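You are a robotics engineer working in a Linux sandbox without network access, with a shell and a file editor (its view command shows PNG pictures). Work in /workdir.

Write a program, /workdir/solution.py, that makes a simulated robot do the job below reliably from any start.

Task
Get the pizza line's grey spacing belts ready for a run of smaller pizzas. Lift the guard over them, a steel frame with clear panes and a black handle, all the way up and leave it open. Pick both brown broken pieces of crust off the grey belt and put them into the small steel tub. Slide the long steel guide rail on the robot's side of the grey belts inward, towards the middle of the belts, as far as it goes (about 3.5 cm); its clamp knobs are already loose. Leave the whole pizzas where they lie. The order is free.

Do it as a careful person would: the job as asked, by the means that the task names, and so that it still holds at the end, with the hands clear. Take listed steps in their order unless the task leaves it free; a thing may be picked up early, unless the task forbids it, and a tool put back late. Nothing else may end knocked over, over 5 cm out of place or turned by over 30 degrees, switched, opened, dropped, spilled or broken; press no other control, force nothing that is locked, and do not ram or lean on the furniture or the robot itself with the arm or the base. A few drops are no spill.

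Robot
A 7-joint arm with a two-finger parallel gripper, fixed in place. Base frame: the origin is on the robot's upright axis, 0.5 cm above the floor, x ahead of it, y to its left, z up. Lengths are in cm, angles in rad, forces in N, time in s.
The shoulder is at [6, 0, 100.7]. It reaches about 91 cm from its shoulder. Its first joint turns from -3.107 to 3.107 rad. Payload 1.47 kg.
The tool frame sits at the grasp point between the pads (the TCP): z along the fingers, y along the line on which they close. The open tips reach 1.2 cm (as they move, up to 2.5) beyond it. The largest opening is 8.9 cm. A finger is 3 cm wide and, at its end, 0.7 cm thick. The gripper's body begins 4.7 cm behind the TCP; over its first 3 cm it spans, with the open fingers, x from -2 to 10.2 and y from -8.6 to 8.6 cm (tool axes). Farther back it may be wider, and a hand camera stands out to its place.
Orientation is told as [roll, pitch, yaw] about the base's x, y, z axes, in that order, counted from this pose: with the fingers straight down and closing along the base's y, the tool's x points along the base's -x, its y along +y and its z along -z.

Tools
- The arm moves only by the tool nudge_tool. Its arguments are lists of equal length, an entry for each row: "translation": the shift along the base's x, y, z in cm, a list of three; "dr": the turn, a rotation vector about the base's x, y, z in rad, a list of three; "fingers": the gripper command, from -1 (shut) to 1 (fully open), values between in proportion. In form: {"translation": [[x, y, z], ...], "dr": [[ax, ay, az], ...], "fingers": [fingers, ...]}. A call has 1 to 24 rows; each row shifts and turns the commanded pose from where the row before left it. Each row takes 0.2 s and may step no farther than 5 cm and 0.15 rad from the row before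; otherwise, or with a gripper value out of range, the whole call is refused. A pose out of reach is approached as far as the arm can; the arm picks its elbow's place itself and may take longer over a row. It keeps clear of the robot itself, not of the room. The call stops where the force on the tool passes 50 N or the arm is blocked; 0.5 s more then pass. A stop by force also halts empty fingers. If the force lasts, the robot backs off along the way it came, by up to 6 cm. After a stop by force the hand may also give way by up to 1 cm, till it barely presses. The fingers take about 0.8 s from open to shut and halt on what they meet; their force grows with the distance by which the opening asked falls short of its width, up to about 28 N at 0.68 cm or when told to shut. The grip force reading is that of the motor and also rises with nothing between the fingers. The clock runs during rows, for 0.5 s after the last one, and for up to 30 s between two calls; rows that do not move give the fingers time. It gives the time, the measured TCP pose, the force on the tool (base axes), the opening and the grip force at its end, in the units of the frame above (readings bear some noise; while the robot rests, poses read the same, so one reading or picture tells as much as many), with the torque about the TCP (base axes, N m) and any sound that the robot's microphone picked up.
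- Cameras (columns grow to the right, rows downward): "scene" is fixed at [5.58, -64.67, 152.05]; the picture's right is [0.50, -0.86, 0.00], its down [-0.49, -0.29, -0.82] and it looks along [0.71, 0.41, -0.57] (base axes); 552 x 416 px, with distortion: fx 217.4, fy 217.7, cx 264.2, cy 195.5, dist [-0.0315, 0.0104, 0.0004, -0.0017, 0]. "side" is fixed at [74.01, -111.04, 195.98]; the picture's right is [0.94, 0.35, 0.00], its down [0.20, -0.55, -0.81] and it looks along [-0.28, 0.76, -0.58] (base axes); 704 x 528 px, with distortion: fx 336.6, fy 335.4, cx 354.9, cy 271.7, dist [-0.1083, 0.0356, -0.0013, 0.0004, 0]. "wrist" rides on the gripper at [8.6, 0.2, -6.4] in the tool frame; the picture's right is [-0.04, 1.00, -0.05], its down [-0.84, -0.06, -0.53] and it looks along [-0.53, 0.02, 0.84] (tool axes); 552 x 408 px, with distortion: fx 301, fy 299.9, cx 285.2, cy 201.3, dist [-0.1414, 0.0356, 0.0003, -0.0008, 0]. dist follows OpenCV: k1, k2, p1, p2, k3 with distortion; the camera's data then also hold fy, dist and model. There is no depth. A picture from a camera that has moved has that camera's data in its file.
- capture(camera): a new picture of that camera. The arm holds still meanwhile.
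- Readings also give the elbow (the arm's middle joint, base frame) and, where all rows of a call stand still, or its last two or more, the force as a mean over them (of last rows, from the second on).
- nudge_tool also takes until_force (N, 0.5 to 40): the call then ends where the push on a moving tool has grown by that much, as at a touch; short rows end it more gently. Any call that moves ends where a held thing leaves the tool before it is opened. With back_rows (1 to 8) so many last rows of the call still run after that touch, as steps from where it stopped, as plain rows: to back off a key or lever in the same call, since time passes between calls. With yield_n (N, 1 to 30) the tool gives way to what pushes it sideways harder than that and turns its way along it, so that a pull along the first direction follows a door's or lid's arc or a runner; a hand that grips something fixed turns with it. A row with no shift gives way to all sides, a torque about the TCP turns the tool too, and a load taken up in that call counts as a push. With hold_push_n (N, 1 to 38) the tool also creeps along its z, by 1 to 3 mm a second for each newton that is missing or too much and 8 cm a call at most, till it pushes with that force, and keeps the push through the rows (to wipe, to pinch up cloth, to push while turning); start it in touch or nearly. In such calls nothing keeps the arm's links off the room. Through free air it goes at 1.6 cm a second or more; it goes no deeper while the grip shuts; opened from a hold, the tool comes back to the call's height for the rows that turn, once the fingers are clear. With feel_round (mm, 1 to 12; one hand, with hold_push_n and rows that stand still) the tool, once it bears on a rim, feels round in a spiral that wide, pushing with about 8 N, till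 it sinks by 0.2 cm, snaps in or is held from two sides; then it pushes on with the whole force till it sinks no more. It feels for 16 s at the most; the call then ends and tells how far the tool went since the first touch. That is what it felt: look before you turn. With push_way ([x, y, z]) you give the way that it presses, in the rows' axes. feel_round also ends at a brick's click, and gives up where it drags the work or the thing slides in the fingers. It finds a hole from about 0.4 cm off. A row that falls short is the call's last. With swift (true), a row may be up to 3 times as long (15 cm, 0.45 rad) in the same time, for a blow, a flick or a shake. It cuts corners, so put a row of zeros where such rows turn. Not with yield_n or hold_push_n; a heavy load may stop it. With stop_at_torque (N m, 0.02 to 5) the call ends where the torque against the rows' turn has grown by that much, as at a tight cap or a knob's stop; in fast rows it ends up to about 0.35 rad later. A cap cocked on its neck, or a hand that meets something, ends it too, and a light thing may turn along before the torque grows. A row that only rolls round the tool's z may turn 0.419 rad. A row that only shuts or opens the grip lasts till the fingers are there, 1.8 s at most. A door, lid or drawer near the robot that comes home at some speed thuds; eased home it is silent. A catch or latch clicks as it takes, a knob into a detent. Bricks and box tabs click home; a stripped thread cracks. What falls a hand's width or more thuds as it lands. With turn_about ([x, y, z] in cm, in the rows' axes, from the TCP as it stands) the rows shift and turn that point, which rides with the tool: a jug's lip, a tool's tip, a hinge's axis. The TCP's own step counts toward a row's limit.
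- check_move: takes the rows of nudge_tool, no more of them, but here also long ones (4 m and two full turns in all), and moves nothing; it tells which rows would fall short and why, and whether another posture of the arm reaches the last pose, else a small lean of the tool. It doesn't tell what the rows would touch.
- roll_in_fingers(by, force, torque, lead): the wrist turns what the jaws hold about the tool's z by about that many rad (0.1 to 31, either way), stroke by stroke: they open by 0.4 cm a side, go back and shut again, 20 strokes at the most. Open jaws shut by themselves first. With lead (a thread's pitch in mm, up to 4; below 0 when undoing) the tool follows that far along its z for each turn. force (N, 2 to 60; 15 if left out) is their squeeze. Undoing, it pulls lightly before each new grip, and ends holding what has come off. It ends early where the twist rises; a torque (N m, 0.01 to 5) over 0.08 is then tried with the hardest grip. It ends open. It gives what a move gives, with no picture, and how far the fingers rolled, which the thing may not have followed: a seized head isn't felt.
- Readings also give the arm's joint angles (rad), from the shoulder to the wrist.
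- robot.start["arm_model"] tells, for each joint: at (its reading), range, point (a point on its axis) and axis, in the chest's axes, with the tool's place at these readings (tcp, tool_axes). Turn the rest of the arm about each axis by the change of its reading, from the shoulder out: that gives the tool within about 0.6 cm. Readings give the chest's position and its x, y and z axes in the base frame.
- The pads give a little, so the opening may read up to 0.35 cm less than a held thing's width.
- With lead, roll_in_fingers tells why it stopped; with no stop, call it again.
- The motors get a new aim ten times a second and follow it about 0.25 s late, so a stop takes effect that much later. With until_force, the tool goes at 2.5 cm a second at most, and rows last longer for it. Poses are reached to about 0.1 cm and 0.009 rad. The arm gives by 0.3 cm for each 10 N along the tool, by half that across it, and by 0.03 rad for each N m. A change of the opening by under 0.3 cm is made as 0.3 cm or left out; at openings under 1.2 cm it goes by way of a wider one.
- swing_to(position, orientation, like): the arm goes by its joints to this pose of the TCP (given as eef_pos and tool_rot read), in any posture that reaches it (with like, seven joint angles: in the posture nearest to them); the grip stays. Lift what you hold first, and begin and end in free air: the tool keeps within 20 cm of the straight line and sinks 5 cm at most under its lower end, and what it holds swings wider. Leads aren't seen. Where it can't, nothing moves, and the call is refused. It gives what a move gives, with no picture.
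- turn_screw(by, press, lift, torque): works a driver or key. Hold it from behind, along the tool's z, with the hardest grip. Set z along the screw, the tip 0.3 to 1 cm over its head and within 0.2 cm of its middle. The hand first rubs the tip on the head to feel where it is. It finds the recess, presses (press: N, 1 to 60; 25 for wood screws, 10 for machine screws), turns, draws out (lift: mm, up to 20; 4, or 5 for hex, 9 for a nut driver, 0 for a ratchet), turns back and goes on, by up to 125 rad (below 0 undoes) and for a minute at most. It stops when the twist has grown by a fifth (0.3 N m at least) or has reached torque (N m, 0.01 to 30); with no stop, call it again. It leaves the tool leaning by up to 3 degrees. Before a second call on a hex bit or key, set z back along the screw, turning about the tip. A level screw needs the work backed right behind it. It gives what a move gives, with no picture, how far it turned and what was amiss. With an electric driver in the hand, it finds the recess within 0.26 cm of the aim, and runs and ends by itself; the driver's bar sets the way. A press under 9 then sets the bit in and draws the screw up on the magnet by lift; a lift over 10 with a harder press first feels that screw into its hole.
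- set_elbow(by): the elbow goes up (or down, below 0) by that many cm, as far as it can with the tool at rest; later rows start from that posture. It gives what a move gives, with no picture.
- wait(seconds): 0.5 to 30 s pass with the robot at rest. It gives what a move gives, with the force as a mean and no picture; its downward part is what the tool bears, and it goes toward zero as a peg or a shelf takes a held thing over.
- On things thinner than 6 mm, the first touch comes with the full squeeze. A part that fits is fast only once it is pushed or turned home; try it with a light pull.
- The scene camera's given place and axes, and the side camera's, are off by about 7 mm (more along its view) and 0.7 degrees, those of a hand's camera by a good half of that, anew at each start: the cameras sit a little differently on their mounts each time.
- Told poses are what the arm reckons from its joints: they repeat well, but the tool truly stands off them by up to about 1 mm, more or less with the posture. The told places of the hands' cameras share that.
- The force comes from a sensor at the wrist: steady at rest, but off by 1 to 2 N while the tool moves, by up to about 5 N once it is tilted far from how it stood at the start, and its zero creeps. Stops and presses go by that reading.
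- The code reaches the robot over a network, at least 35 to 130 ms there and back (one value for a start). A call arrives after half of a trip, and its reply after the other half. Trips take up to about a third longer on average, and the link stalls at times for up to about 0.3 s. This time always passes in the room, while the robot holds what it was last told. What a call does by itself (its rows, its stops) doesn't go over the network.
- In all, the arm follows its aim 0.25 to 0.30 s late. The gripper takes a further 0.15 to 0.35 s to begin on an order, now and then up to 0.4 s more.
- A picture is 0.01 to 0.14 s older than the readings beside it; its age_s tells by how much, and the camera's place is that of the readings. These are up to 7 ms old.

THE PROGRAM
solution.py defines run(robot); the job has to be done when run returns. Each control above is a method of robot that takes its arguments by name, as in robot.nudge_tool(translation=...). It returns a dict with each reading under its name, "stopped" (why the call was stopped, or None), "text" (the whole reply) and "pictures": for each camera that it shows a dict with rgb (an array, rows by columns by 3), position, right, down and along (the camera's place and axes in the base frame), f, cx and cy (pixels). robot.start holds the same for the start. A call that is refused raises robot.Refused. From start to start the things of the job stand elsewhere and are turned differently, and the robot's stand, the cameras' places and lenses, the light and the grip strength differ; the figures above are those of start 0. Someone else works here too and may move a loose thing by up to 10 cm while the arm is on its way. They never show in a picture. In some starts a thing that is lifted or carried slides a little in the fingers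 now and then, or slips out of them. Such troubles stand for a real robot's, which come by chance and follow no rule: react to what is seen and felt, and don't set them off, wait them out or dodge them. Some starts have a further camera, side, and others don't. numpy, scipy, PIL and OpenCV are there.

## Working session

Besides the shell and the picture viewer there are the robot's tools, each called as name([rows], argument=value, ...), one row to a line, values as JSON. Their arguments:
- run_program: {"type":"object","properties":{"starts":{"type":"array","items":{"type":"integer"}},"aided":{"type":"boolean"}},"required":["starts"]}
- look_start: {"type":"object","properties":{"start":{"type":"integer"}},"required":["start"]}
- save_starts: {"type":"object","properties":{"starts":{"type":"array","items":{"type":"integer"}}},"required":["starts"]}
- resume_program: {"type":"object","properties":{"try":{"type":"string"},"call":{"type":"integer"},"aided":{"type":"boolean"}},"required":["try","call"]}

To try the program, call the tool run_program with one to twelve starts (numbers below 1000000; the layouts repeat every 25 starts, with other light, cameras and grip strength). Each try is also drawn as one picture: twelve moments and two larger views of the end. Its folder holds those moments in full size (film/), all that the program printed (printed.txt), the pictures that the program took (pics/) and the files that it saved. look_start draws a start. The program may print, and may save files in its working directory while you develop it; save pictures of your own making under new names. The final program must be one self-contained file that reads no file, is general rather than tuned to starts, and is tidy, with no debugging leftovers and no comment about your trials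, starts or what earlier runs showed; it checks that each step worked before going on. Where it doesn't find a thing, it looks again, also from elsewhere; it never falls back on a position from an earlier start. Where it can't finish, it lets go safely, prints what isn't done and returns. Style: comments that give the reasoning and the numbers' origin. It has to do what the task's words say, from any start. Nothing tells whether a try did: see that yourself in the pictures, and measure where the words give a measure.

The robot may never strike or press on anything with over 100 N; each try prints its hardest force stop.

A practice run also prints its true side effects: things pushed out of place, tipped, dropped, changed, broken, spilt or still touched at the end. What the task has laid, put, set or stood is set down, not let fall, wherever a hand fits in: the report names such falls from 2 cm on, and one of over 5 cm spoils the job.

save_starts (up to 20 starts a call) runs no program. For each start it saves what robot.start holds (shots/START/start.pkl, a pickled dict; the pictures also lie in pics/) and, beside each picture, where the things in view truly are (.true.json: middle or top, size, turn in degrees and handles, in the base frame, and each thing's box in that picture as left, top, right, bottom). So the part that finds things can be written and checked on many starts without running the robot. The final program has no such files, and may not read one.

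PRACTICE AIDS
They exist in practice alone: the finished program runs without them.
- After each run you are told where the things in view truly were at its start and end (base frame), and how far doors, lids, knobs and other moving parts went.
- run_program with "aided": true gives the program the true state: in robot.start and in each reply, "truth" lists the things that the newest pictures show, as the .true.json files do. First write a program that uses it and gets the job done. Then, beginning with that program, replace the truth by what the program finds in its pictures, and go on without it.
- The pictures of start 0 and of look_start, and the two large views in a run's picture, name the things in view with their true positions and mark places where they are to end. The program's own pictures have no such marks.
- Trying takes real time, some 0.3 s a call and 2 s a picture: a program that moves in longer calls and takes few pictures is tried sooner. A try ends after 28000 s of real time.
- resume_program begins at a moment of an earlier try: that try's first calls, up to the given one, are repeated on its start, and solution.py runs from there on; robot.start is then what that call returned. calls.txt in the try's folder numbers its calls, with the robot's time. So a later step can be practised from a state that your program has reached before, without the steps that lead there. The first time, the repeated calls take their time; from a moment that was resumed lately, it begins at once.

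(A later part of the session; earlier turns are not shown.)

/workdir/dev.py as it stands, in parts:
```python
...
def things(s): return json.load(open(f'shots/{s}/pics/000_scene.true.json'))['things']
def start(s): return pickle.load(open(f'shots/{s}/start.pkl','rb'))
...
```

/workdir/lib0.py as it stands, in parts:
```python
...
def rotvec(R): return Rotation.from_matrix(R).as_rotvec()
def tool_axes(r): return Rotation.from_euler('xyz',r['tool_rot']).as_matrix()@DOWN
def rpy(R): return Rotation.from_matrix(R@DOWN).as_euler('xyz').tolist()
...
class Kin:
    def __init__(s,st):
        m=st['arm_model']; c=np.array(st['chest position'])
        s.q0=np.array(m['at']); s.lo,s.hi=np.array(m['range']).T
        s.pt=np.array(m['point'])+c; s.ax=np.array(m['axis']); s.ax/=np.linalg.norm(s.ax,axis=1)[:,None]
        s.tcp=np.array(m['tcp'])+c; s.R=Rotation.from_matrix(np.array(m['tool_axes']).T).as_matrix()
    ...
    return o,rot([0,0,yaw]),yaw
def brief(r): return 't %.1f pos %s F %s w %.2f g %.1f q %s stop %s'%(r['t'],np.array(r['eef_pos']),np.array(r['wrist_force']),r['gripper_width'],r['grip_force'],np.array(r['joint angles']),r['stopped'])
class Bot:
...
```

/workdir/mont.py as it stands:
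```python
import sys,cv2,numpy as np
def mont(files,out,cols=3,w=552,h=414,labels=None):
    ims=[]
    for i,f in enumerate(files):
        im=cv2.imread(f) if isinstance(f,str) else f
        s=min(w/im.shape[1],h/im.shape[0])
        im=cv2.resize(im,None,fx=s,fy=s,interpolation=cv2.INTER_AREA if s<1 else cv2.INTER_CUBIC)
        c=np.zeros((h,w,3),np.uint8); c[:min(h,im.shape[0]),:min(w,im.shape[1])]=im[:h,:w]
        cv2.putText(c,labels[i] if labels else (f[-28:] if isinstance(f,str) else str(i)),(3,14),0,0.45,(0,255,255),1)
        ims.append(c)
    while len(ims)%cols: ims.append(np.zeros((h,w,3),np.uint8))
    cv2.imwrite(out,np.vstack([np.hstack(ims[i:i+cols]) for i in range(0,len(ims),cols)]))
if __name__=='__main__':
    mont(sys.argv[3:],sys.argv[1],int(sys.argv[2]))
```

```bash
cd /workdir; mkdir -p src; cat > src/p1.py <<'E'
"""Get the pizza line ready: open the guard, clear the two crusts, slide the rail in.

The line is one rigid machine, so the program first finds where it stands and then works in
the line's own frame (cm):
    x  across the belts, away from the robot; 0 at the post that carries the guide rail
    y  along the belts, from the blue belt towards the guard; 0 at the same post
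    z  up; 0 on the belts
The machine's and the hand's dimensions were measured by triangulation with the robot's cameras.
Whatever can stand differently (the machine, guard, rail, crusts, tub, pizzas) is looked for.
"""
import itertools
from collections import namedtuple

import cv2
import numpy as np
from scipy import ndimage
from scipy.optimize import least_squares
from scipy.spatial.transform import Rotation


class Trouble(Exception):
    """A step did not work; the message says what was seen or felt."""


# ------------------------------------------------------------------------------------ geometry

Pose = namedtuple('Pose', 'at axes')        # TCP and the tool's axes as columns
X, Y, Z = np.eye(3)
FINGERS_DOWN = np.diag([-1.0, 1.0, -1.0])   # the tool's axes where tool_rot reads zero


def turn(vector):
    """Rotation matrix (or matrices) of a rotation vector."""
    return Rotation.from_rotvec(vector).as_matrix()


def turn_between(first, second):
    """Rotation vector (or vectors) that takes the first axes to the second."""
    return Rotation.from_matrix(second @ np.swapaxes(first, -1, -2)).as_rotvec()


def length(vectors):
    return np.linalg.norm(vectors, axis=-1)


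def unit(vectors):
    return vectors / length(vectors)[..., None]


def bearing(vector):
    """Compass angle of a vector in degrees."""
    return np.degrees(np.arctan2(vector[1], vector[0]))


def level(heading):
    """Level unit vector at a compass angle in degrees."""
    return np.array([np.cos(np.radians(heading)), np.sin(np.radians(heading)), 0.0])


def aim(heading, tilt, roll=0.0):
    """Tool axes with the fingers tilted from straight down towards a heading (degrees).

    Without roll the fingers close along a level line and the hand camera is on top.
    """
    return Rotation.from_euler('ZYZ', [heading, 180 - tilt, 180 + roll], degrees=True).as_matrix()


def subdivide(poses, step, angle):
    """The same path, first pose included, in straight steps of at most step cm and angle rad."""
    fine = [poses[0]]
    for first, second in zip(poses, poses[1:]):
        shift, spin = second.at - first.at, turn_between(first.axes, second.axes)
        count = int(max(length(shift) / step, length(spin) / angle)) + 1
        fine += [Pose(first.at + shift * part, turn(spin * part) @ first.axes)
                 for part in np.arange(1, count + 1) / count]
    return fine


def shifted(pose, shift):
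    return Pose(pose.at + shift, pose.axes)


class Solid:
    """A box whose edges along one of its axes may be rounded, up to a full cylinder."""

    def __init__(self, xs, ys, zs, radius=0.0, along=2, origin=(0, 0, 0), axes=np.eye(3)):
        spans = np.array([xs, ys, zs], float)
        order = [(along + 1) % 3, (along + 2) % 3, along]
        self.middle = origin + axes @ spans.mean(axis=1)
        self.half = (np.ptp(spans, axis=1) / 2)[order] - [radius, radius, 0]
        self.axes, self.radius = axes[:, order], radius

    def distance(self, points):
        """Signed distance of points from the surface, below zero inside."""
        def corner(a, b):
            return np.hypot(np.maximum(a, 0), np.maximum(b, 0)) + np.minimum(np.maximum(a, b), 0)
        out = np.abs((points - self.middle) @ self.axes) - self.half
        return corner(corner(out[..., 0], out[..., 1]) - self.radius, out[..., 2])


# --------------------------------------------------------------------------------- the machine

BELT_HEIGHT = 90.0                          # over the base; the stand differs by about 1 cm
HINGE = np.array([61.35, 0.0, 36.5])        # the guard turns about y through this point
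GUARD_OPEN = 52.0                           # degrees from shut to its stop
RAIL_TRAVEL = 3.5                           # from the task
RAIL_TOP, RAIL_OUTER, RAIL_INNER = 4.6, -1.3, 2.1
RAIL_KINK, RAIL_FLARE = -9.5, 9.0           # before this y the rail flares out by 9 degrees
PIZZA_RADIUS, PIZZA_TOP = 14.2, 2.1
TUB_HALF, TUB_HEIGHT, TUB_CORNER = np.array([9.6, 8.45]), 7.7, 3.0   # outside of its rim

FIXED_PARTS = {
    'belts': [Solid((-9, 48), (-150, 130), (-90, 0))],
    'frame': [
        Solid((-15, -9), (-38, 130), (-90, -6)),                # beam beside the grey belts
        Solid((-21, -12), (-6, 20), (-30, -14)),                # air knobs and their hoses
        Solid((-9, -5), (-150, -37.6), (0, 3.9)),               # white guides of the blue belt
        Solid((39, 70), (-150, -37.6), (0, 3.9)),
        Solid((-30.4, -8.4), (-150, -37.6), (-21, 9), 6, 1),    # covers beside the blue belt
        Solid((43, 66), (-150, -37.6), (-21, 9), 6, 1),
        Solid((35, 46), (-36, 130), (0, RAIL_TOP)),             # far guide rail
        Solid((58, 100), (-25, 130), (-90, 40)),                # control cabinet
        Solid((-14.4, 48), (1.5, 3.3), (13.7, 15.5), 0.9, 0),   # cross rod and its upright
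        Solid((-14.5, -12.3), (1.4, 3.6), (-10, 15.5), 1.1),
        Solid((17.6, 20.4), (0.8, 3.6), (10.8, 21), 1.4),       # clamp of the sensor rod
        Solid((18.1, 19.7), (-33.4, 45), (16.9, 18.5), 0.8, 1),  # sensor rod and its cable
        Solid((18.1, 19.7), (-27, 3), (18.4, 20.2), 0.8, 1),
        Solid((16.5, 22), (-29.3, -25.8), (9.5, 20)),           # laser eye on its plate
    ]}
GUARD_PARTS = [                                                 # as it stands when shut
    Solid((-19, -15), (-6.8, 95), (-10.6, 22)),                 # front
    Solid((0, 18.5), (-6.8, 95), (-9, 0), origin=(-19, 0, 22), axes=turn(-Y * np.pi / 4)),
    Solid((-6, 60), (-6.8, 95), (23, 35.5)),                    # roof with its end plates
    Solid((-17, -8), (-7, 0), (-10, -5)),                       # tongue of the safety switch
]


def on_guard(points, angle):
    """Where points of the shut guard are when it is open by angle degrees (broadcasts)."""
    cos, sin = np.cos(np.radians(angle)), np.sin(np.radians(angle))
    x, y, z = np.moveaxis(points - HINGE, -1, 0)
    return HINGE + np.stack(np.broadcast_arrays(x * cos + z * sin, y, z * cos - x * sin), axis=-1)


def handle_bar(y):
    """Middle of the handle's bowed bar on the shut guard; its posts are at y = -1.4 and 14.4."""
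    y = np.asarray(y, float)
    return np.stack([-22.9 + 1.3 * ((y - 6.5) / 7.9) ** 2, y, np.full_like(y, -4.25)], axis=-1)


Tub = namedtuple('Tub', 'at heading scale')
Crust = namedtuple('Crust', 'at heading length width')          # at: on the surface beneath it


class Line:
    """Where the machine stands, the state of its movable parts, and the room they leave."""

    def __init__(self, place):
        self.move_to(place)
        self.guard = (0.0, 15.0)            # least and greatest angle that it may be open by
        self.rail = 0.0
        self.tub = None
        self.pizzas = []

    def move_to(self, place):
        """place: the frame's origin (x, y, z) and its turn (rad) in the robot's base frame."""
        self.place = np.array(place, float)
        self.origin, self.axes = self.place[:3], turn(Z * self.place[3])

    def from_base(self, pose):
        return Pose((pose.at - self.origin) @ self.axes, self.axes.T @ pose.axes)

    def to_base(self, pose):
        return Pose(self.origin + self.axes @ pose.at, self.axes @ pose.axes)

    def parts(self):
        base = self.from_base(Pose(np.zeros(3), np.eye(3)))
        on_base = dict(origin=base.at, axes=base.axes)
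        slid = X * self.rail
        parts = dict(
            FIXED_PARTS,
            stand=[Solid((-13.5, -5.5), (12.5, 20.5), (70, 150), 4, **on_base),     # camera mast
                   Solid((-16, 2), (6, 27), (148, 162), **on_base),
                   Solid((-18, 24), (-20, 24), (0, 75), **on_base),                 # plate
                   Solid((-1, 13), (-7, 7), (75, 88), 7, **on_base)],               # arm's foot
            rail=[Solid((RAIL_OUTER, RAIL_INNER), (RAIL_KINK, 100), (0, RAIL_TOP), origin=slid),
                  Solid((RAIL_OUTER, RAIL_INNER), (-26.2, 0), (0, RAIL_TOP),
                        origin=slid + Y * RAIL_KINK, axes=turn(-Z * np.radians(RAIL_FLARE)))],
            clamp=[Solid((-1, 1.2), (-1, 1.2), (0, 14), 1.1, origin=slid),
                   Solid((-2, 2.4), (-3.4, 5), (12.5, 19.5), origin=slid)],
            pizza=[Solid((-PIZZA_RADIUS, PIZZA_RADIUS), (-PIZZA_RADIUS, PIZZA_RADIUS),
                         (0, PIZZA_TOP), PIZZA_RADIUS, origin=middle) for middle in self.pizzas])
        if self.tub is None:                # until it is seen it may be anywhere on the blue belt
            parts['tub'] = [Solid((-7, 41), (-110, -48), (0, 8.2))]
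        else:                               # four walls, as thick as the rim and the draft
            (a, b), top = TUB_HALF * self.tub.scale, (0, TUB_HEIGHT * self.tub.scale)
            on_tub = dict(origin=self.tub.at, axes=turn(Z * np.radians(self.tub.heading)))
            parts['tub'] = [wall for s in (-1, 1) for wall in (
                Solid((s * (a - 1.8), s * a), (-b, b), top, **on_tub),
                Solid((-a, a), (s * (b - 1.8), s * b), top, **on_tub))]
        return parts

    def distance(self, points, without=(), guard=None):
        """Distance of points from the nearest part; guard may give one angle for each point."""
        solids = [solid for name, part in self.parts().items() if name not in without
                  for solid in part]
        nearest = np.min([solid.distance(points) for solid in solids], axis=0)
        angles = np.linspace(*self.guard, 1 + int(np.ptp(self.guard) / 3))
        for angle in angles if guard is None else [guard]:
            as_if_shut = on_guard(points, -angle)
            nearest = np.min([nearest] + [s.distance(as_if_shut) for s in GUARD_PARTS], axis=0)
        return nearest


# ---------------------------------------------------------------------------- the arm and hand

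WIDEST = 8.9
FINGER_HALF = 1.5                           # half a finger's width


def tip_reach(opening):
    """How far the tips stand beyond the TCP: the linkage draws them back as it opens."""
    return np.interp(opening, [0, 2.7, 4.9, 7, WIDEST], [2.5, 2.45, 2.25, 1.85, 1.2])


def hand_balls(opening):
    """The fingers and the rest of the hand as balls: rows of x, y, z, radius in tool axes."""
    pad, tip, both = opening / 2, tip_reach(opening), (-1, 1)
    fingers = [(x, s * (pad + 0.35), z, 0.4) for x in (-1.2, 0, 1.2) for s in both
               for z in (tip - 0.3, 0.5)]
    fingers += [(x, s * (pad + 0.6), -1.2, 0.7) for x in (-0.9, 0.9) for s in both]
    body = [(0, s * (pad + 1.8), -3.0, 1.4) for s in both]                          # linkage
    body += [(0, s * (0.8 * pad + 4.1), -4.9, 1.1) for s in both]
    body += [(0, y, -6.6, 2.3) for y in (-3.2, 0, 3.2)]                             # housing
    body += [(0, s * y, z, r) for s in both for y, z, r in ((2.5, -9.3, 2.9), (1.6, -12, 3.4))]
    body += [(0, 0, z, 3.9) for z in np.arange(-26, -13, 2)]                        # wrist
    body += [(0, -4.4, -16, 1.3)]                                                   # plug
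    body += [(-5.1, s, z, 0.8) for s in both for z in (-9, -11.3)]                  # back block
    body += [(x, s * 0.9, z, 0.5) for s in both                                     # camera
             for x, z in ((9.45, -7.15), (10.3, -8.6), (8.65, -9.55), (7.8, -8.1))]
    body += [(9.05, 0, -8.35, 1.3)]
    body += [(3.6 + 0.85 * k, 0, -12.2 + 0.55 * k, 0.65) for k in range(6)]         # its strut
    return np.array(fingers), np.array(body)


class Arm:
    """Kinematics from robot.start['arm_model'], for many postures at once."""

    def __init__(self, start, line):
        model, chest = start['arm_model'], np.array(start['chest position'])
        self.line = line
        self.rest = np.array(model['at'])
        self.points = np.array(model['point']) + chest
        self.axes = unit(np.array(model['axis']))
        self.tool = Pose(np.array(model['tcp']) + chest,
                         Rotation.from_matrix(np.array(model['tool_axes']).T).as_matrix())
        # Stay off the joints' ends, and do not fold the elbow or the wrist onto the arm itself.
        self.low, self.high = np.array(model['range']).T + [[0.08], [-0.08]]
        self.high[3], self.low[5], self.high[5] = 2.85, -1.2, 2.5

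    def forward(self, joints):
        """TCPs, tool axes, and a point on and the direction of each joint's axis."""
        base = self.line.from_base(Pose(np.zeros(3), np.eye(3)))
        shift, spin = np.tile(base.at, (len(joints), 1)), np.tile(base.axes, (len(joints), 1, 1))
        points, axes = [], []
        for point, axis, change in zip(self.points, self.axes, (joints - self.rest).T):
            points.append(shift + spin @ point)
            axes.append(spin @ axis)
            spin = spin @ turn(np.outer(change, axis))
            shift = points[-1] - spin @ point
        return (shift + spin @ self.tool.at, spin @ self.tool.axes,
                np.stack(points, axis=1), np.stack(axes, axis=1))

    def shoulder(self):
        return self.forward(self.rest[None])[2][0, 1]

    def solve(self, joints, pose, rounds):
        """Step postures to a pose by least joint motion, as the robot does along its rows."""
        for done in range(rounds + 1):
            at, tool, points, axes = self.forward(joints)
            error = np.hstack([(pose.at - at) / 30, turn_between(tool, pose.axes)])  # 30 cm ~ 1 rad
            if done == rounds or length(error).max() < 5e-4:
                return joints, length(error) < 3e-3
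            slope = np.concatenate([np.cross(axes, at[:, None] - points) / 30, axes], axis=2)
            damped = slope.transpose(0, 2, 1) @ slope + 3e-4 * np.eye(6)
            step = (slope @ np.linalg.solve(damped, error[..., None]))[..., 0]
            step /= np.maximum(1, np.abs(step).max(axis=1, keepdims=True) / 0.4)
            joints = np.clip(joints + step, self.low, self.high)

    def postures(self, pose, now):
        """Different postures that reach a pose, with the elbow swung to either side."""
        ahead = np.radians(bearing(self.line.to_base(pose).at - self.points[1]))
        seeds = [now] + [[ahead - 0.6 * swing, lean, swing, 1.5, twist, 0.8, roll - twist]
                         for swing in np.linspace(-1.5, 1.5, 9) for lean in (-0.4, 0.6)
                         for twist in (-1.5, 0, 1.5) for roll in (-1.5, 1.5)]
        joints, reached = self.solve(np.clip(seeds, self.low, self.high), pose, 30)
        joints = joints[reached]
        return joints[np.sort(np.unique(np.round(joints / 0.2), axis=0, return_index=True)[1])]

    def trace(self, joints, poses):
        """The joint paths (posture, step, joint) of those postures that can follow the poses."""
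        paths = joints[:, None]
        for pose in poses[1:]:
            if not len(paths):
                break
            joints, reached = self.solve(paths[:, -1], pose, 5)
            smooth = np.abs(joints - paths[:, -1]).max(axis=1) < 0.45
            paths = np.concatenate([paths, joints[:, None]], axis=1)[reached & smooth]
        return paths

    def link_balls(self, joints):
        """The links from the upper arm to the wrist as balls: middles and radii."""
        _, _, points, axes = self.forward(joints)
        shoulder, elbow, wrist = points[:, 1], points[:, 3], points[:, 4]
        upper, elbow_pin, fore, wrist_pin = (axes[:, k] for k in (2, 3, 4, 5))
        heel = wrist - 27 * fore
        rods = [(shoulder + 14 * upper, shoulder + 20 * upper, 6.0, 2),
                (elbow + elbow_pin, elbow - 7 * elbow_pin, 5.2, 3),
                (heel - 7 * elbow_pin, heel, 5.2, 3),
                (heel + 4 * fore, wrist - 15 * fore, 5.0, 3),
                (wrist - 11 * fore - 3.5 * wrist_pin, wrist - 5.5 * wrist_pin, 4.3, 4),
                (wrist - 2.5 * wrist_pin, wrist, 4.2, 2)]
        middles = [a + (b - a) * part for a, b, _, count in rods
                   for part in np.linspace(0, 1, count)]
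        return np.stack(middles, axis=1), np.array([r for *_, r, n in rods for _ in range(n)])


Plan = namedtuple('Plan', 'merit room joints')  # room: least clearance; joints: where to begin


class Hand:
    """Moves the robot in the line's frame, on ways that are checked against the machine."""

    def __init__(self, robot, line):
        self.robot, self.line = robot, line
        self.arm = Arm(robot.start, line)
        self.reading = robot.start
        self.asked = WIDEST                 # the opening last commanded
        self.random = np.random.default_rng(0)

    @property
    def pose(self):
        axes = Rotation.from_euler('xyz', self.reading['tool_rot']).as_matrix() @ FINGERS_DOWN
        return self.line.from_base(Pose(np.array(self.reading['eef_pos']), axes))

    @property
    def joints(self):
        return np.array(self.reading['joint angles'])

    @property
    def opening(self):
        return self.reading['gripper_width']

    @property
    def force(self):
        return np.array(self.reading['wrist_force']) @ self.line.axes

    def hand_room(self, poses, opening, touching=(), guard=None):
        """The hand's clearance at each pose; the fingers may touch the parts that are named."""
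        at, axes = np.array([p.at for p in poses]), np.array([p.axes for p in poses])
        guard = None if guard is None else np.asarray(guard)[:, None]
        rooms = []
        for balls, without in zip(hand_balls(opening), (touching, ())):
            middles = at[:, None] + balls[:, :3] @ axes.transpose(0, 2, 1)
            rooms.append((self.line.distance(middles, without, guard) - balls[:, 3]).min(axis=1))
        return np.minimum(*rooms)

    def arm_room(self, paths, guard=None):
        """The links' clearance at each step of joint paths (path, step, joint)."""
        middles, radii = self.arm.link_balls(paths.reshape(-1, 7))
        middles = middles.reshape(*paths.shape[:2], -1, 3)
        guard = None if guard is None else np.asarray(guard)[:, None]
        return (self.line.distance(middles, guard=guard) - radii).min(axis=2)

    def plan(self, poses, guard=None, from_here=False):
        """The best posture in which to begin a path of close-set poses, or None."""
        first = self.joints[None] if from_here else self.arm.postures(poses[0], self.joints)
        paths = self.arm.trace(first, poses)
        if not len(paths):
            return None
        room = self.arm_room(paths, guard).min(axis=1)
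        slack = np.minimum(paths - self.arm.low, self.arm.high - paths).min(axis=(1, 2))
        change = length(paths[:, 0] - self.joints)
        twist = np.abs(paths[:, :, [2, 4]]).mean(axis=(1, 2))
        # Clearance counts up to 4 cm; then come free joints, a plain posture and a short way.
        merit = np.minimum(room, 4) + 4 * np.minimum(slack, 0.2) - 0.3 * twist - 0.15 * change
        best = np.argmax(merit)
        return Plan(merit[best], room[best], paths[best, 0]) if room[best] > 0.3 else None

    def swing_is_clear(self, first, second):
        """Whether a straight move of the joints keeps 3 cm off, or as far off as its ends."""
        count = int(np.abs(second - first).max() / 0.04) + 3
        path = np.linspace(first, second, count)
        at, axes, points, _ = self.arm.forward(path)
        room = np.minimum(self.hand_room(list(map(Pose, at, axes)), self.opening),
                          self.arm_room(path[None])[0])
        off_itself = length(at - points[:, 1]).min() > 22
        return off_itself and room.min() > min(3, room[0] - 0.2, room[-1] - 0.2)

    def route(self, goal):
        """Postures to swing through: straight if that is clear, else by way of random ones."""
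        if self.swing_is_clear(self.joints, goal):
            return [goal]
        ways_out, ways_in = [[self.joints]], [[goal]]
        for spread in np.linspace(0.2, 1.0, 150):
            middle = self.joints + (goal - self.joints) * self.random.random()
            via = np.clip(middle + self.random.normal(0, spread, 7), self.arm.low, self.arm.high)
            joined = 0
            for ways in (ways_out, ways_in):
                for way in (ways[0], min(ways, key=lambda w: length(w[-1] - via))):
                    if self.swing_is_clear(way[-1], via) and self.is_roomy(via):
                        ways.append(way + [via])
                        joined += 1
                        break
            if joined == 2:
                return ways_out[-1][1:] + ways_in[-1][-2::-1]
        raise Trouble('no clear way for the arm')

    def is_roomy(self, joints):
        at, axes, _, _ = self.arm.forward(joints[None])
        return min(self.hand_room([Pose(at[0], axes[0])], self.opening)[0],
                   self.arm_room(joints[None, None])[0, 0]) > 3.5

    def swing(self, goal):
        """Take up a posture, in hops so short that the robot goes straight by its joints."""
        for corner in self.route(goal):
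            hops = int(np.abs(corner - self.joints).max() / 0.7) + 1
            for joints in np.linspace(self.joints, corner, hops + 1)[1:]:
                at, axes, _, _ = self.arm.forward(joints[None])
                pose = self.line.to_base(Pose(at[0], axes[0]))
                angles = Rotation.from_matrix(pose.axes @ FINGERS_DOWN).as_euler('xyz')
                try:
                    self.reading = self.robot.swing_to(
                        position=pose.at.tolist(), orientation=angles.tolist(),
                        like=joints.tolist())
                except self.robot.Refused as refusal:
                    raise Trouble(f'a swing was refused: {refusal}') from refusal
                if self.reading['stopped']:
                    raise Trouble(f'a swing was stopped: {self.reading["stopped"]}')

    def follow(self, poses, step=2.5, **options):
        """Run along straight lines through the poses; gives why it stopped early, or None."""
        fine = [self.line.to_base(p) for p in subdivide([self.pose, *poses], step, step * 0.04)]
        for begin in range(1, len(fine), 24):
            rows = [self.line.to_base(self.pose)] + fine[begin:begin + 24]
            pairs = list(zip(rows, rows[1:]))
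            self.reading = self.robot.nudge_tool(
                translation=[(b.at - a.at).tolist() for a, b in pairs],
                dr=[turn_between(a.axes, b.axes).tolist() for a, b in pairs],
                fingers=[2 * self.asked / WIDEST - 1] * len(pairs), **options)
            if self.reading['stopped']:
                return self.reading['stopped']
            if length(rows[-1].at - self.reading['eef_pos']) > 1.5:
                return 'the arm fell short'
        return None

    def move(self, poses, step=2.5, **options):
        """Like follow, where nothing should be met."""
        stopped = self.follow(poses, step, **options)
        if stopped:
            raise Trouble(f'a move was stopped: {stopped}')

    def go(self, pose, opening=None):
        """Bring the tool to a pose in free air; False if it is cramped or out of reach."""
        if self.hand_room([pose], max(self.opening, opening or 0))[0] < 2:
            return False
        plan = self.plan([pose])
        if plan is None or plan.room < 1.5:
            return False
        self.swing(plan.joints)
        if opening is not None:
            self.grip(opening)
        return True

    def grip(self, opening):
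        if opening != self.asked:
            self.asked = opening
            self.reading = self.robot.nudge_tool(translation=[[0, 0, 0]], dr=[[0, 0, 0]],
                                                 fingers=[2 * opening / WIDEST - 1])
E
cat > src/devhook.py <<'E'


# ---- development only
import pickle, time
np.set_printoptions(precision=2,suppress=True,linewidth=220)
def true_place(T):
    g=[t for t in T if t['name']=='guard lid'][0]
    r=[t for t in T if 'guide rail' in t['name']][0]
    P=np.array(g['pivot']); ax=np.array(r['axis']); ax/=np.linalg.norm(ax)
    H=np.array(r['handles'][0])-ax*r['now']
    d=P-H
    return np.array([H[0],H[1],(H[2]+P[2]-28.0)/2-8.5,np.arctan2(d[1],d[0])-np.radians(35.84)])
class Spy:
    def __init__(s,robot):
        s.r=robot; s.start=robot.start; s.Refused=robot.Refused; s.truth=robot.start.get('truth'); s.n=0
        s.L=Line(true_place(s.truth)) if s.truth else None
        s.out=open('spy.txt','w'); s.last=None; s.pics=[]
    def get(s,n): return [t for t in s.truth if n in t['name']]
    def m(s,p): return (np.array(p)-s.L.origin)@s.L.axes
    def __getattr__(s,name):
        def call(**kw):
            try: r=getattr(s.r,name)(**kw)
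            except s.r.Refused as e:
                print('   REFUSED',name,e,np.array(kw.get('like',0)),file=s.out,flush=True); print('REFUSED',name,np.array(kw.get('like',0))); raise
            s.n+=1
            t='%d %s %s'%(s.n,name,{k:v for k,v in kw.items() if k not in('translation','dr','fingers','like','position','orientation')} or '')
            if 'eef_pos' in r:
                p=s.m(r['eef_pos']) if s.L else np.array(r['eef_pos']); F=np.array(r['wrist_force'])@(s.L.axes if s.L else np.eye(3))
                t+=' t%.0f p%s F%s w%.2f g%.0f q%s'%(r['t'],p,F.round(1),r['gripper_width'],r['grip_force'],np.array(r['joint angles']))
                if 'like' in kw and abs(np.array(kw['like'])-r['joint angles']).max()>.15: t+=' UNLIKE %s'%np.array(kw['like'])
                if r['stopped']: t+=' STOP '+r['stopped'][:90]
                for k in r:
                    if 'sound' in k or 'hear' in k: t+=' SOUND %s'%r[k]
            if r.get('truth'):
                names={x['name'] for x in r['truth']}
                s.truth=r['truth']+[x for x in s.truth if x['name'] not in names]
                st=str([x['now'] if 'now' in x else s.m(x['centre']).round(1).tolist() for n in ('guard','guide rail','crust','tub') for x in s.get(n)])
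                if st!=s.last: t+='\n      TRUTH '+st; s.last=st
            print(t,file=s.out,flush=True)
            return r
        return call
E
cat > ex4.py <<'E'
def run(robot):
    robot=Spy(robot); line=Line(true_place(robot.truth)); hand=Hand(robot,line)
    a0=robot.get('guard')[0]['now']; line.guard=(a0,a0)
    def fork(a,side,first,roll,back=0.5):
        rel=np.interp(a,[0,42],[first,45])
        R=turn(Y*np.radians(a-rel))@aim(side,90,roll)
        return Pose(on_guard(handle_bar(4.0),a)-R[:,2]*back,R)
    best=None;t=time.time()
    A=np.linspace(a0,45,30)
    for side,first,roll in itertools.product((10,25),(-40,-15),(-90,90)):
        poses=[fork(a0,side,first,roll,b) for b in (8,6,4,2)]+[fork(a,side,first,roll) for a in A]; G=[a0]*4+list(A)
        hr=hand.hand_room(poses,3.0,guard=G).min(); p=hand.plan(poses,G)
        print(side,first,roll,round(hr,2),p)
        if p and roll<0 and (best is None or p.merit>best[0].merit): best=(p,poses,(side,first,roll))
    print(time.time()-t)
    p,poses,par=best
    hand.swing(p.joints); hand.grip(4.5); hand.move(poses[:5],until_force=6); hand.grip(3.0)
    for i in range(5,len(poses),4): hand.move(poses[i:i+4])
    hand.grip(5.5); robot.wait(seconds=3); hand.move([fork(45,*par,8)]); robot.wait(seconds=3)
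    a=robot.get('guard')[0]['now']; line.guard=(a,a)
    hand.grip(0)
    def poke(a,back=0):
        R=turn(Y*np.radians(a-72))@aim(28,90,0)
        return Pose(on_guard(handle_bar(3.0),a)-R[:,2]*(2.5+1.3+back),R)
    A=np.linspace(a,53.5,10)
    poses=[poke(a,b) for b in (6,4,2)]+[poke(x) for x in A];G=[a]*3+list(A)
    p=hand.plan(poses,G);print('poke',hand.hand_room(poses,0,guard=G).min(),p)
    hand.swing(p.joints); robot.capture(camera='wrist')
    for P in poses[2:]:
        if hand.follow([P],until_force=20): print(hand.reading['text']); break
    robot.capture(camera='wrist');robot.capture(camera='side')
    hand.move([shifted(hand.pose,-hand.pose.axes[:,2]*10)]);robot.wait(seconds=10);robot.capture(camera='wrist')
    a=robot.get('guard')[0]['now']; line.guard=(a,a)
    # touch measurements
    for tilt,w in ((0,0),(0,2.7),(0,4.9),(0,7),(30,2.7),(50,2.7),(50,4.9),(60,2.7)):
        P=Pose(np.array([-1.,-55,8]) if tilt==0 else np.array([12.,-17.5,7]),aim(15 if tilt else 90,tilt))
        if tilt==0: line.tub=Tub(np.array([30,-90,0]),0,1)
        poses=[shifted(P,Z*k) for k in (2,0,-2,-4)]
        p=hand.plan(poses); print(tilt,hand.hand_room(poses,w,('belts',)),p)
        if not p: continue
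        hand.swing(p.joints);hand.grip(w); hand.move([shifted(P,-Z*3.3)],until_force=4)
        hand.follow([shifted(P,-Z*6.5)],step=.15,until_force=2)
        print('touch',tilt,w,hand.pose.at,hand.force,'model',FINGER_HALF*np.sin(np.radians(tilt))+tip_reach(w)*np.cos(np.radians(tilt)),hand.reading['stopped'])
        hand.move([poses[0]])
E
cat src/p1.py src/devhook.py ex4.py > solution.py; python3 -c "
exec(open('solution.py').read())
import lib0
print(abs(aim(20,50,30)-lib0.aim(20,50,30)).max())"
```

```text
4.440892098500626e-16
```

run_program(starts=[0], aided=true)

```text
start 0: the program crashed; ended at 40 s after 21 calls; force stops 0; side effects: none; picture: runs/007_start0/film.png
truly, at the start (base frame, cm): guard lid middle [118.7, 14.4, 120.4], turned to 6.3 degrees (shut 0.0, open 52.0); piece of crust middle [81.9, -25.8, 90.1]; scrap tub middle [46.6, -68.0, 93.5], turned -46.0 degrees; piece of crust middle [88.5, -34.7, 90.1]; aisle side guide rail middle [103.6, 13.4, 96.3], slid to 0.0 (shut 0.0, open 3.5)
truly, at the end (base frame, cm): guard lid middle [124.3, 9.0, 153.5], turned to 45.5 degrees (shut 0.0, open 52.0); piece of crust middle [81.9, -25.8, 90.1]; scrap tub middle [46.6, -68.0, 93.5], turned -46.0 degrees; piece of crust middle [88.5, -34.7, 90.1]; aisle side guide rail middle [103.6, 13.4, 96.3], slid to 0.0 (shut 0.0, open 3.5)
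truly, parts that move: guard lid turns from 0 (shut) to 52 (open) degrees: 6.3 at the start, 6.3 to 45.5 on the way, 45.5 at the end; aisle side guide rail slides from 0 (shut) to 35 (open) mm: 0 at the start, 0 to 0 on the way, 0 at the end; aisle side entry clamp knob turns from 0 (shut) to 180 (open) degrees: 180 at the start, 180 to 180 on the way, 180 at the end; first air knob turns from 0 (shut) to 270 (open) degrees: 180 at the start, 180 to 180 on the way, 180 at the end; second air knob turns from 0 (shut) to 270 (open) degrees: 180 at the start, 180 to 180 on the way, 180 at the end
10 -40 -90 0.78 Plan(merit=np.float64(4.040625210532718), room=np.float64(10.490979489387726), joints=array([ 0.59,  0.03, -0.04,  2.19, -1.31,  0.88,  0.53]))
10 -40 90 0.78 None
10 -15 -90 0.78 Plan(merit=np.float64(3.964186630794081), room=np.float64(10.56066047482334), joints=array([ 0.67,  0.2 ,  0.03,  2.25, -1.66,  1.23,  0.89]))
10 -15 90 0.78 None
25 -40 -90 0.66 Plan(merit=np.float64(3.953151298146758), room=np.float64(8.20644262844161), joints=array([ 0.42, -0.11, -0.05,  2.38, -1.7 ,  0.55,  0.77]))
25 -40 90 0.66 None
25 -15 -90 0.66 Plan(merit=np.float64(3.8897935515004294), room=np.float64(8.381119313450647), joints=array([ 0.53,  0.02,  0.04,  2.47, -2.03,  1.02,  1.08]))
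25 -15 90 0.66 None
0.7400922775268555
poke 2.489341895521163 None
Traceback (most recent call last):
  File "solution.py", line 548, in run
    hand.swing(p.joints); robot.capture(camera='wrist')
               ^^^^^^^^
AttributeError: 'NoneType' object has no attribute 'joints'
```

```bash
cd /workdir; cut -c1-170 runs/007_start0/spy.txt | sed 's/, \[12.*//' | tail -32; cat > off.py <<'E'
from dev import start,things
import types
exec(open('src/p1.py').read()+open('src/devhook.py').read())
def mk(s):
    d=start(s); line=Line(true_place(things(s))); hand=Hand(types.SimpleNamespace(start=d),line)
    T=things(s); m=lambda p:(np.array(p)-line.origin)@line.axes
    t=[t for t in T if 'tub' in t['name']][0]
    line.tub=Tub(m(t['centre'])*[1,1,0],t['yaw']-np.degrees(line.place[3]),t['size'][0]/19.2)
    line.pizzas=[np.array([17.,-37,0]),np.array([19.,15,0])]
    a=[t for t in T if 'guard' in t['name']][0]['now']; line.guard=(a,a)
    return line,hand
E
cat > t8.py <<'E'
from off import *
for s in (0,18,8,5,19):
    line,hand=mk(s); out=[]
    for y,rel,side in ((3,72,28),(2,80,28),(1.5,85,25),(1.5,85,15),(1.5,90,15),(-1.4,80,20)):
        def poke(a,back=0):
            R=turn(Y*np.radians(a-rel))@aim(side,90,0)
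            return Pose(on_guard(handle_bar(y),a)-R[:,2]*(2.5+1.3+back),R)
        line.guard=(52,52)
        top=max([a for a in np.arange(50,57,.5) if len(hand.arm.postures(poke(a),hand.joints))]+[0])
        out.append((float(top),round(float(hand.hand_room([poke(52)],0)[0]),1)))
    print(s,out)
E
python3 t8.py
```

```text
1 swing_to  t2 p[-38.14 -22.07  34.76] F[-0.1 -0.1 -0.1] w8.89 g0 q[ 1.3  -0.73 -0.47  1.78 -0.72  1.96 -1.81]
      TRUTH [6.3, 0.0
2 swing_to  t4 p[-36.53 -14.73  34.38] F[ 0.1  0.2 -0.2] w8.89 g0 q[ 1.11 -0.54 -0.35  1.89 -0.86  1.68 -1.24]
3 swing_to  t5 p[-34.81  -7.18  30.61] F[0.1 0.1 0. ] w8.89 g0 q[ 0.96 -0.35 -0.28  1.99 -1.02  1.42 -0.64]
4 swing_to  t7 p[-33.44  -0.72  22.21] F[ 0.1  0.4 -0.3] w8.89 g0 q[ 0.73 -0.16 -0.12  2.09 -1.15  1.14 -0.05]
5 swing_to  t8 p[-33.26   2.6    9.57] F[-0.1  0.1  0. ] w8.89 g0 q[ 0.68  0.04 -0.14  2.19 -1.31  0.89  0.53]
6 nudge_tool  t10 p[-33.26   2.6    9.57] F[0.  0.3 0. ] w4.54 g0 q[ 0.68  0.04 -0.14  2.19 -1.3   0.88  0.53]
7 nudge_tool {'until_force': 6} t14 p[-27.15   3.87   5.53] F[-0.1  0.4 -0.1] w4.54 g0 q[ 0.48  0.2  -0.08  2.1  -1.43  0.75  0.59]
8 nudge_tool  t15 p[-27.17   3.87   5.54] F[0.  0.3 0. ] w2.99 g0 q[ 0.48  0.2  -0.08  2.1  -1.43  0.75  0.59]
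9 nudge_tool  t16 p[-30.1    4.01  13.63] F[-3.8 -1.6 -4.1] w3.13 g2 q[ 0.53  0.06 -0.03  2.1  -1.37  0.91  0.48]
      TRUTH [10.7, 0.0
10 nudge_tool  t18 p[-31.45   3.97  22.41] F[-2.5  0.5 -2.3] w3.10 g2 q[ 0.56 -0.04  0.01  2.03 -1.35  1.05  0.35]
      TRUTH [16.5, 0.0
11 nudge_tool  t20 p[-32.11   3.88  30.88] F[ 0.1  0.1 -0.3] w2.99 g0 q[ 0.58 -0.08  0.04  1.92 -1.36  1.15  0.23]
      TRUTH [22.0, 0.0
12 nudge_tool  t22 p[-32.5    3.85  39.55] F[0.3 0.1 0. ] w2.99 g0 q[ 0.58 -0.09  0.07  1.76 -1.39  1.23  0.08]
      TRUTH [27.4, 0.0
13 nudge_tool  t23 p[-31.9    3.91  48.16] F[ 0.1  0.4 -0.5] w2.99 g0 q[ 0.57 -0.05  0.08  1.57 -1.44  1.25 -0.07]
      TRUTH [32.7, 0.0
14 nudge_tool  t25 p[-30.3    3.92  56.69] F[ 0.1  0.5 -0.1] w2.99 g0 q[ 0.55  0.03  0.07  1.32 -1.48  1.22 -0.23]
      TRUTH [38.3, 0.0
15 nudge_tool  t26 p[-28.21   3.92  65.09] F[0.2 0.8 1.5] w3.10 g2 q[ 0.52  0.24  0.07  0.86 -1.42  1.2  -0.5 ]
      TRUTH [44.1, 0.0
16 nudge_tool  t28 p[-27.47   3.86  67.16] F[ 0.3 -0.2  0.8] w3.02 g0 q[ 0.54  0.5   0.09  0.38 -1.36  1.27 -0.73]
      TRUTH [45.5, 0.0
17 nudge_tool  t29 p[-27.54   3.84  67.18] F[-1.8 -0.7  0.5] w5.51 g0 q[ 0.54  0.5   0.09  0.38 -1.36  1.27 -0.73]
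18 wait {'seconds': 3} t33 p[-27.53   3.84  67.17] F[-1.8 -0.6  0.6] w5.54 g0 q[ 0.54  0.5   0.09  0.38 -1.36  1.27 -0.73]
19 nudge_tool  t34 p[-34.7    2.7   67.24] F[ 0.1 -0.1  0. ] w5.51 g0 q[ 0.69  0.25  0.07  0.76 -1.47  1.38 -0.57]
20 wait {'seconds': 3} t38 p[-34.66   2.71  67.22] F[ 0.1  0.2 -0.1] w5.51 g0 q[ 0.69  0.25  0.07  0.76 -1.47  1.38 -0.57]
21 nudge_tool  t40 p[-34.66   2.71  67.22] F[ 0.2  0.2 -0.2] w0.00 g22 q[ 0.69  0.25  0.07  0.76 -1.47  1.38 -0.57]
0 [(53.0, 2.5), (54.0, 2.1), (54.5, 1.9), (54.0, 1.9), (54.5, 1.8), (55.0, 1.3)]
18 [(52.0, 2.5), (53.5, 2.1), (54.5, 1.9), (53.5, 1.9), (54.0, 1.8), (54.5, 1.3)]
8 [(53.5, 2.5), (55.0, 2.1), (55.5, 1.9), (55.5, 1.9), (56.0, 1.8), (56.0, 1.3)]
5 [(52.5, 2.5), (54.0, 2.1), (54.5, 1.9), (54.0, 1.9), (54.5, 1.8), (55.0, 1.3)]
19 [(56.5, 2.5), (56.5, 2.1), (56.5, 1.9), (56.5, 1.9), (56.5, 1.8), (56.5, 1.3)]
```

```bash
cd /workdir; sed -i 's/np.radians(a-72))@aim(28,90,0)/np.radians(a-82))@aim(25,90,0)/; s/handle_bar(3.0),a)-R\[:,2\]\*(2.5/handle_bar(2.0),a)-R[:,2]*(2.5/; s/A=np.linspace(a0,45,30)/A=np.linspace(a0,42,28)/; s/fork(45,\*par,8)/fork(42,*par,8)/; s/hand.grip(5.5); robot.wait/robot.wait/' ex4.py; cat src/p1.py src/devhook.py ex4.py > solution.py
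```

```text
(no output)
```

run_program(starts=[0], aided=true)

```text
start 0: the program crashed; ended at 119 s after 62 calls; force stops 0; side effects: none; picture: runs/008_start0/film.png
truly, at the start (base frame, cm): guard lid middle [118.7, 14.4, 120.4], turned to 6.3 degrees (shut 0.0, open 52.0); piece of crust middle [81.9, -25.8, 90.1]; scrap tub middle [46.6, -68.0, 93.5], turned -46.0 degrees; piece of crust middle [88.5, -34.7, 90.1]; aisle side guide rail middle [103.6, 13.4, 96.3], slid to 0.0 (shut 0.0, open 3.5)
truly, at the end (base frame, cm): guard lid middle [126.8, 6.7, 158.2], turned to 52.0 degrees (shut 0.0, open 52.0); piece of crust middle [81.9, -25.8, 90.1]; scrap tub middle [46.6, -68.0, 93.5], turned -46.0 degrees; piece of crust middle [88.5, -34.7, 90.1]; aisle side guide rail middle [103.6, 13.4, 96.3], slid to 0.0 (shut 0.0, open 3.5); wrapped pizza middle [67.1, -48.0, 90.6], turned -50.0 degrees
truly, parts that move: guard lid turns from 0 (shut) to 52 (open) degrees: 6.3 at the start, 6.3 to 52 on the way, 52 at the end; aisle side guide rail slides from 0 (shut) to 35 (open) mm: 0 at the start, 0 to 0 on the way, 0 at the end; aisle side entry clamp knob turns from 0 (shut) to 180 (open) degrees: 180 at the start, 180 to 180 on the way, 180 at the end; first air knob turns from 0 (shut) to 270 (open) degrees: 180 at the start, 180 to 180 on the way, 180 at the end; second air knob turns from 0 (shut) to 270 (open) degrees: 180 at the start, 180 to 180 on the way, 180 at the end; cabinet side entry clamp knob turns from 0 (shut) to 180 (open) degrees: 0 at the start, 0 to 0 on the way, 0 at the end
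ipper_width: 0.0
grip_force: 21.2
joint angles: [0.255, 0.141, -0.065, 0.901, -1.506, 0.421, 1.058]
elbow: [15.09, 1.99, 129.01]
joints allow a turn about the tool's z of: [1.92, -4.014]
chest position: [-0.01, 0.01, 100.7]
chest axes: [[1.0, 0.0, 0.0002], [0.0, 1.0, 0.0], [-0.0002, 0.0, 1.0]]
stopped in row 1: the force on the tool changed by as much as was asked; the commanded pose now lies on the row's line, as far along as the tool got
0 [4.94 3.71 3.25 2.4 ] Plan(merit=np.float64(4.195504234260294), room=np.float64(15.853677660135801), joints=array([-0.91,  0.45, -0.04,  1.36,  0.02,  1.33, -1.75]))
touch 0 0 [ -1.05 -54.99   2.49] [-0.49  0.08  0.6 ] model 2.5 stopped in row 17: the force on the tool changed by as much as was asked; the commanded pose now lies on the row's line, as far along as the tool got
0 [4.17 2.62 1.9  1.73] Plan(merit=np.float64(4.790411862009992), room=np.float64(15.853998346248982), joints=array([-0.91,  0.45, -0.04,  1.36,  0.02,  1.33, -1.75]))
touch 0 2.7 [ -1.06 -55.02   2.55] [-0.64 -0.06  0.4 ] model 2.45 stopped in row 17: the force on the tool changed by as much as was asked; the commanded pose now lies on the row's line, as far along as the tool got
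0 [3.92 2.06 0.81 0.8 ] Plan(merit=np.float64(4.79018814860488), room=np.float64(15.85314405755911), joints=array([-0.9 ,  0.45, -0.04,  1.36,  0.02,  1.33, -1.75]))
touch 0 4.9 [ -0.97 -54.97   2.36] [0.07 0.07 0.4 ] model 2.25 stopped in row 17: the force on the tool changed by as much as was asked; the commanded pose now lies on the row's line, as far along as the tool got
0 [ 4.15  2.15  0.17 -0.25] Plan(merit=np.float64(4.789250507106811), room=np.float64(15.852514649471775), joints=array([-0.9 ,  0.45, -0.04,  1.36,  0.02,  1.33, -1.75]))
Traceback (most recent call last):
  File "solution.py", line 561, in run
    hand.swing(p.joints);hand.grip(w); hand.move([shifted(P,-Z*3.3)],until_force=4)
                                       ~~~~~~~~~^^^^^^^^^^^^^^^^^^^^^^^^^^^^^^^^^^^
  File "solution.py", line 461, in move
    raise Trouble(f'a move was stopped: {stopped}')
<run_path>.Trouble: a move was stopped: stopped in row 3: the force on the tool changed by as much as was asked; the commanded pose now lies on the row's line, as far along as the tool got
```

```bash
cd /workdir; cut -c1-170 runs/008_start0/spy.txt | sed 's/, \[12.*//' | sed -n '20,56p'; python3 mont.py tmp/a.png 4 $(ls runs/008_start0/pics/*.png | sed -n '4,7p')
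```

```text
14 nudge_tool  t25 p[-30.53   3.94  56.24] F[ 0.4  0.5 -0.3] w2.99 g0 q[ 0.57  0.02  0.05  1.34 -1.48  1.23 -0.23]
      TRUTH [38.0, 0.0
15 nudge_tool  t27 p[-28.97   3.94  62.59] F[ 0.1 -0.  -0.2] w2.99 g0 q[ 0.55  0.13  0.04  1.09 -1.49  1.18 -0.36]
      TRUTH [42.3, 0.0
16 wait {'seconds': 3} t30 p[-28.96   3.96  62.56] F[ 0.   0.1 -0.5] w2.99 g0 q[ 0.55  0.13  0.04  1.09 -1.49  1.18 -0.36]
17 nudge_tool  t32 p[-36.28   2.64  61.95] F[0.8 0.1 0.1] w2.99 g0 q[ 0.65  0.03  0.12  1.22 -1.56  1.37 -0.32]
18 wait {'seconds': 3} t35 p[-36.32   2.62  62.  ] F[ 0.3  0.1 -0.1] w2.99 g0 q[ 0.66  0.04  0.12  1.22 -1.56  1.37 -0.32]
19 nudge_tool  t37 p[-36.32   2.62  62.  ] F[ 0.3  0.1 -0.2] w0.00 g22 q[ 0.66  0.04  0.12  1.22 -1.56  1.37 -0.32]
20 swing_to  t38 p[-35.02   0.62  64.1 ] F[ 0.1  0.1 -0.2] w0.00 g22 q[ 0.61 -0.08  0.09  1.42 -1.78  1.25  0.24]
21 swing_to  t40 p[-34.68  -0.6   64.01] F[0.3 0.1 0.2] w0.00 g21 q[ 0.57 -0.19  0.05  1.62 -2.01  1.14  0.8 ]
22 swing_to  t41 p[-34.84  -1.45  61.79] F[0.1 0.1 0. ] w0.00 g22 q[ 0.46 -0.3   0.07  1.82 -2.21  1.02  1.35]
23 swing_to  t43 p[-34.96  -2.12  57.12] F[0.4 0.1 0.2] w0.00 g22 q[ 0.36 -0.42  0.08  2.02 -2.42  0.89  1.91]
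24 capture {'camera': 'wrist'}
25 nudge_tool {'until_force': 20} t45 p[-32.05  -0.46  59.4 ] F[ 0.5 -0.1  0.3] w0.00 g21 q[ 0.35 -0.32  0.04  1.87 -2.44  0.82  1.91]
26 nudge_tool {'until_force': 20} t47 p[-30.76   0.38  60.53] F[0.4 0.1 0. ] w0.00 g22 q[ 0.34 -0.26  0.02  1.79 -2.45  0.79  1.91]
27 nudge_tool {'until_force': 20} t48 p[-30.16   0.43  62.65] F[0.4 0.3 0. ] w0.00 g22 q[ 0.34 -0.23  0.01  1.7  -2.4   0.73  1.87]
      TRUTH [43.7, 0.0
28 nudge_tool {'until_force': 20} t50 p[-29.63   0.36  64.5 ] F[ 0.4  0.1 -0.1] w0.00 g22 q[ 0.33 -0.21 -0.    1.61 -2.32  0.65  1.8 ]
      TRUTH [44.8, 0.0
29 nudge_tool {'until_force': 20} t51 p[-28.97   0.43  66.51] F[ 0.2  0.3 -0.1] w0.00 g22 q[ 0.33 -0.16 -0.01  1.51 -2.25  0.61  1.72]
      TRUTH [46.3, 0.0
30 nudge_tool {'until_force': 20} t53 p[-28.4    0.31  68.75] F[-0.3  0.   1.5] w0.00 g22 q[ 0.32 -0.12 -0.03  1.4  -2.16  0.56  1.65]
      TRUTH [50.2, 0.0
31 nudge_tool {'until_force': 20} t54 p[-27.72   0.38  70.6 ] F[-2.6  1.   4.9] w0.00 g22 q[ 0.31 -0.07 -0.04  1.29 -2.04  0.5   1.53]
      TRUTH [51.4, 0.0
32 nudge_tool {'until_force': 20} t55 p[-26.78   0.44  72.  ] F[-3.   0.5  1.4] w0.00 g22 q[ 0.3  -0.02 -0.06  1.19 -1.89  0.46  1.41]
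      TRUTH [52.0, 0.0
33 nudge_tool {'until_force': 20} t57 p[-25.76   0.43  74.16] F[0.1 0.4 0. ] w0.00 g21 q[ 0.28  0.07 -0.07  1.05 -1.74  0.43  1.27]
34 nudge_tool {'until_force': 20} t58 p[-25.34   0.44  76.05] F[-1.8  0.  -1.5] w0.00 g21 q[ 0.25  0.14 -0.07  0.91 -1.55  0.41  1.1 ]
35 nudge_tool {'until_force': 20} t60 p[-25.41   0.37  76.18] F[-3.7 -3.  -3.8] w0.00 g21 q[ 0.26  0.14 -0.07  0.9  -1.51  0.42  1.06] STOP stopped in row 1: the force on
36 capture {'camera': 'wrist'}
37 capture {'camera': 'side'}
38 nudge_tool  t62 p[-33.16  -3.84  71.72] F[ 0.3 -0.2  0.1] w0.00 g21 q[ 0.33 -0.26  0.02  1.45 -1.85  0.57  1.36]
39 wait {'seconds': 10} t72 p[-33.14  -3.84  71.72] F[0.4 0.1 0. ] w0.00 g22 q[ 0.33 -0.26  0.02  1.45 -1.85  0.57  1.36]
40 capture {'camera': 'wrist'}
41 swing_to  t75 p[-20.1    5.97  51.71] F[0.4 0.3 0.2] w0.00 g22 q[ 0.26  0.04  0.02  1.51 -1.84  0.68  0.98] UNLIKE [ 0.11  0.04  0.17  1.51 -1.84  0.69  0.98]
42 swing_to  t77 p[-8.41  6.14 28.2 ] F[ 0.4 -0.1 -0.1] w0.00 g21 q[-0.08  0.34  0.3   1.58 -1.83  0.8   0.6 ]
```

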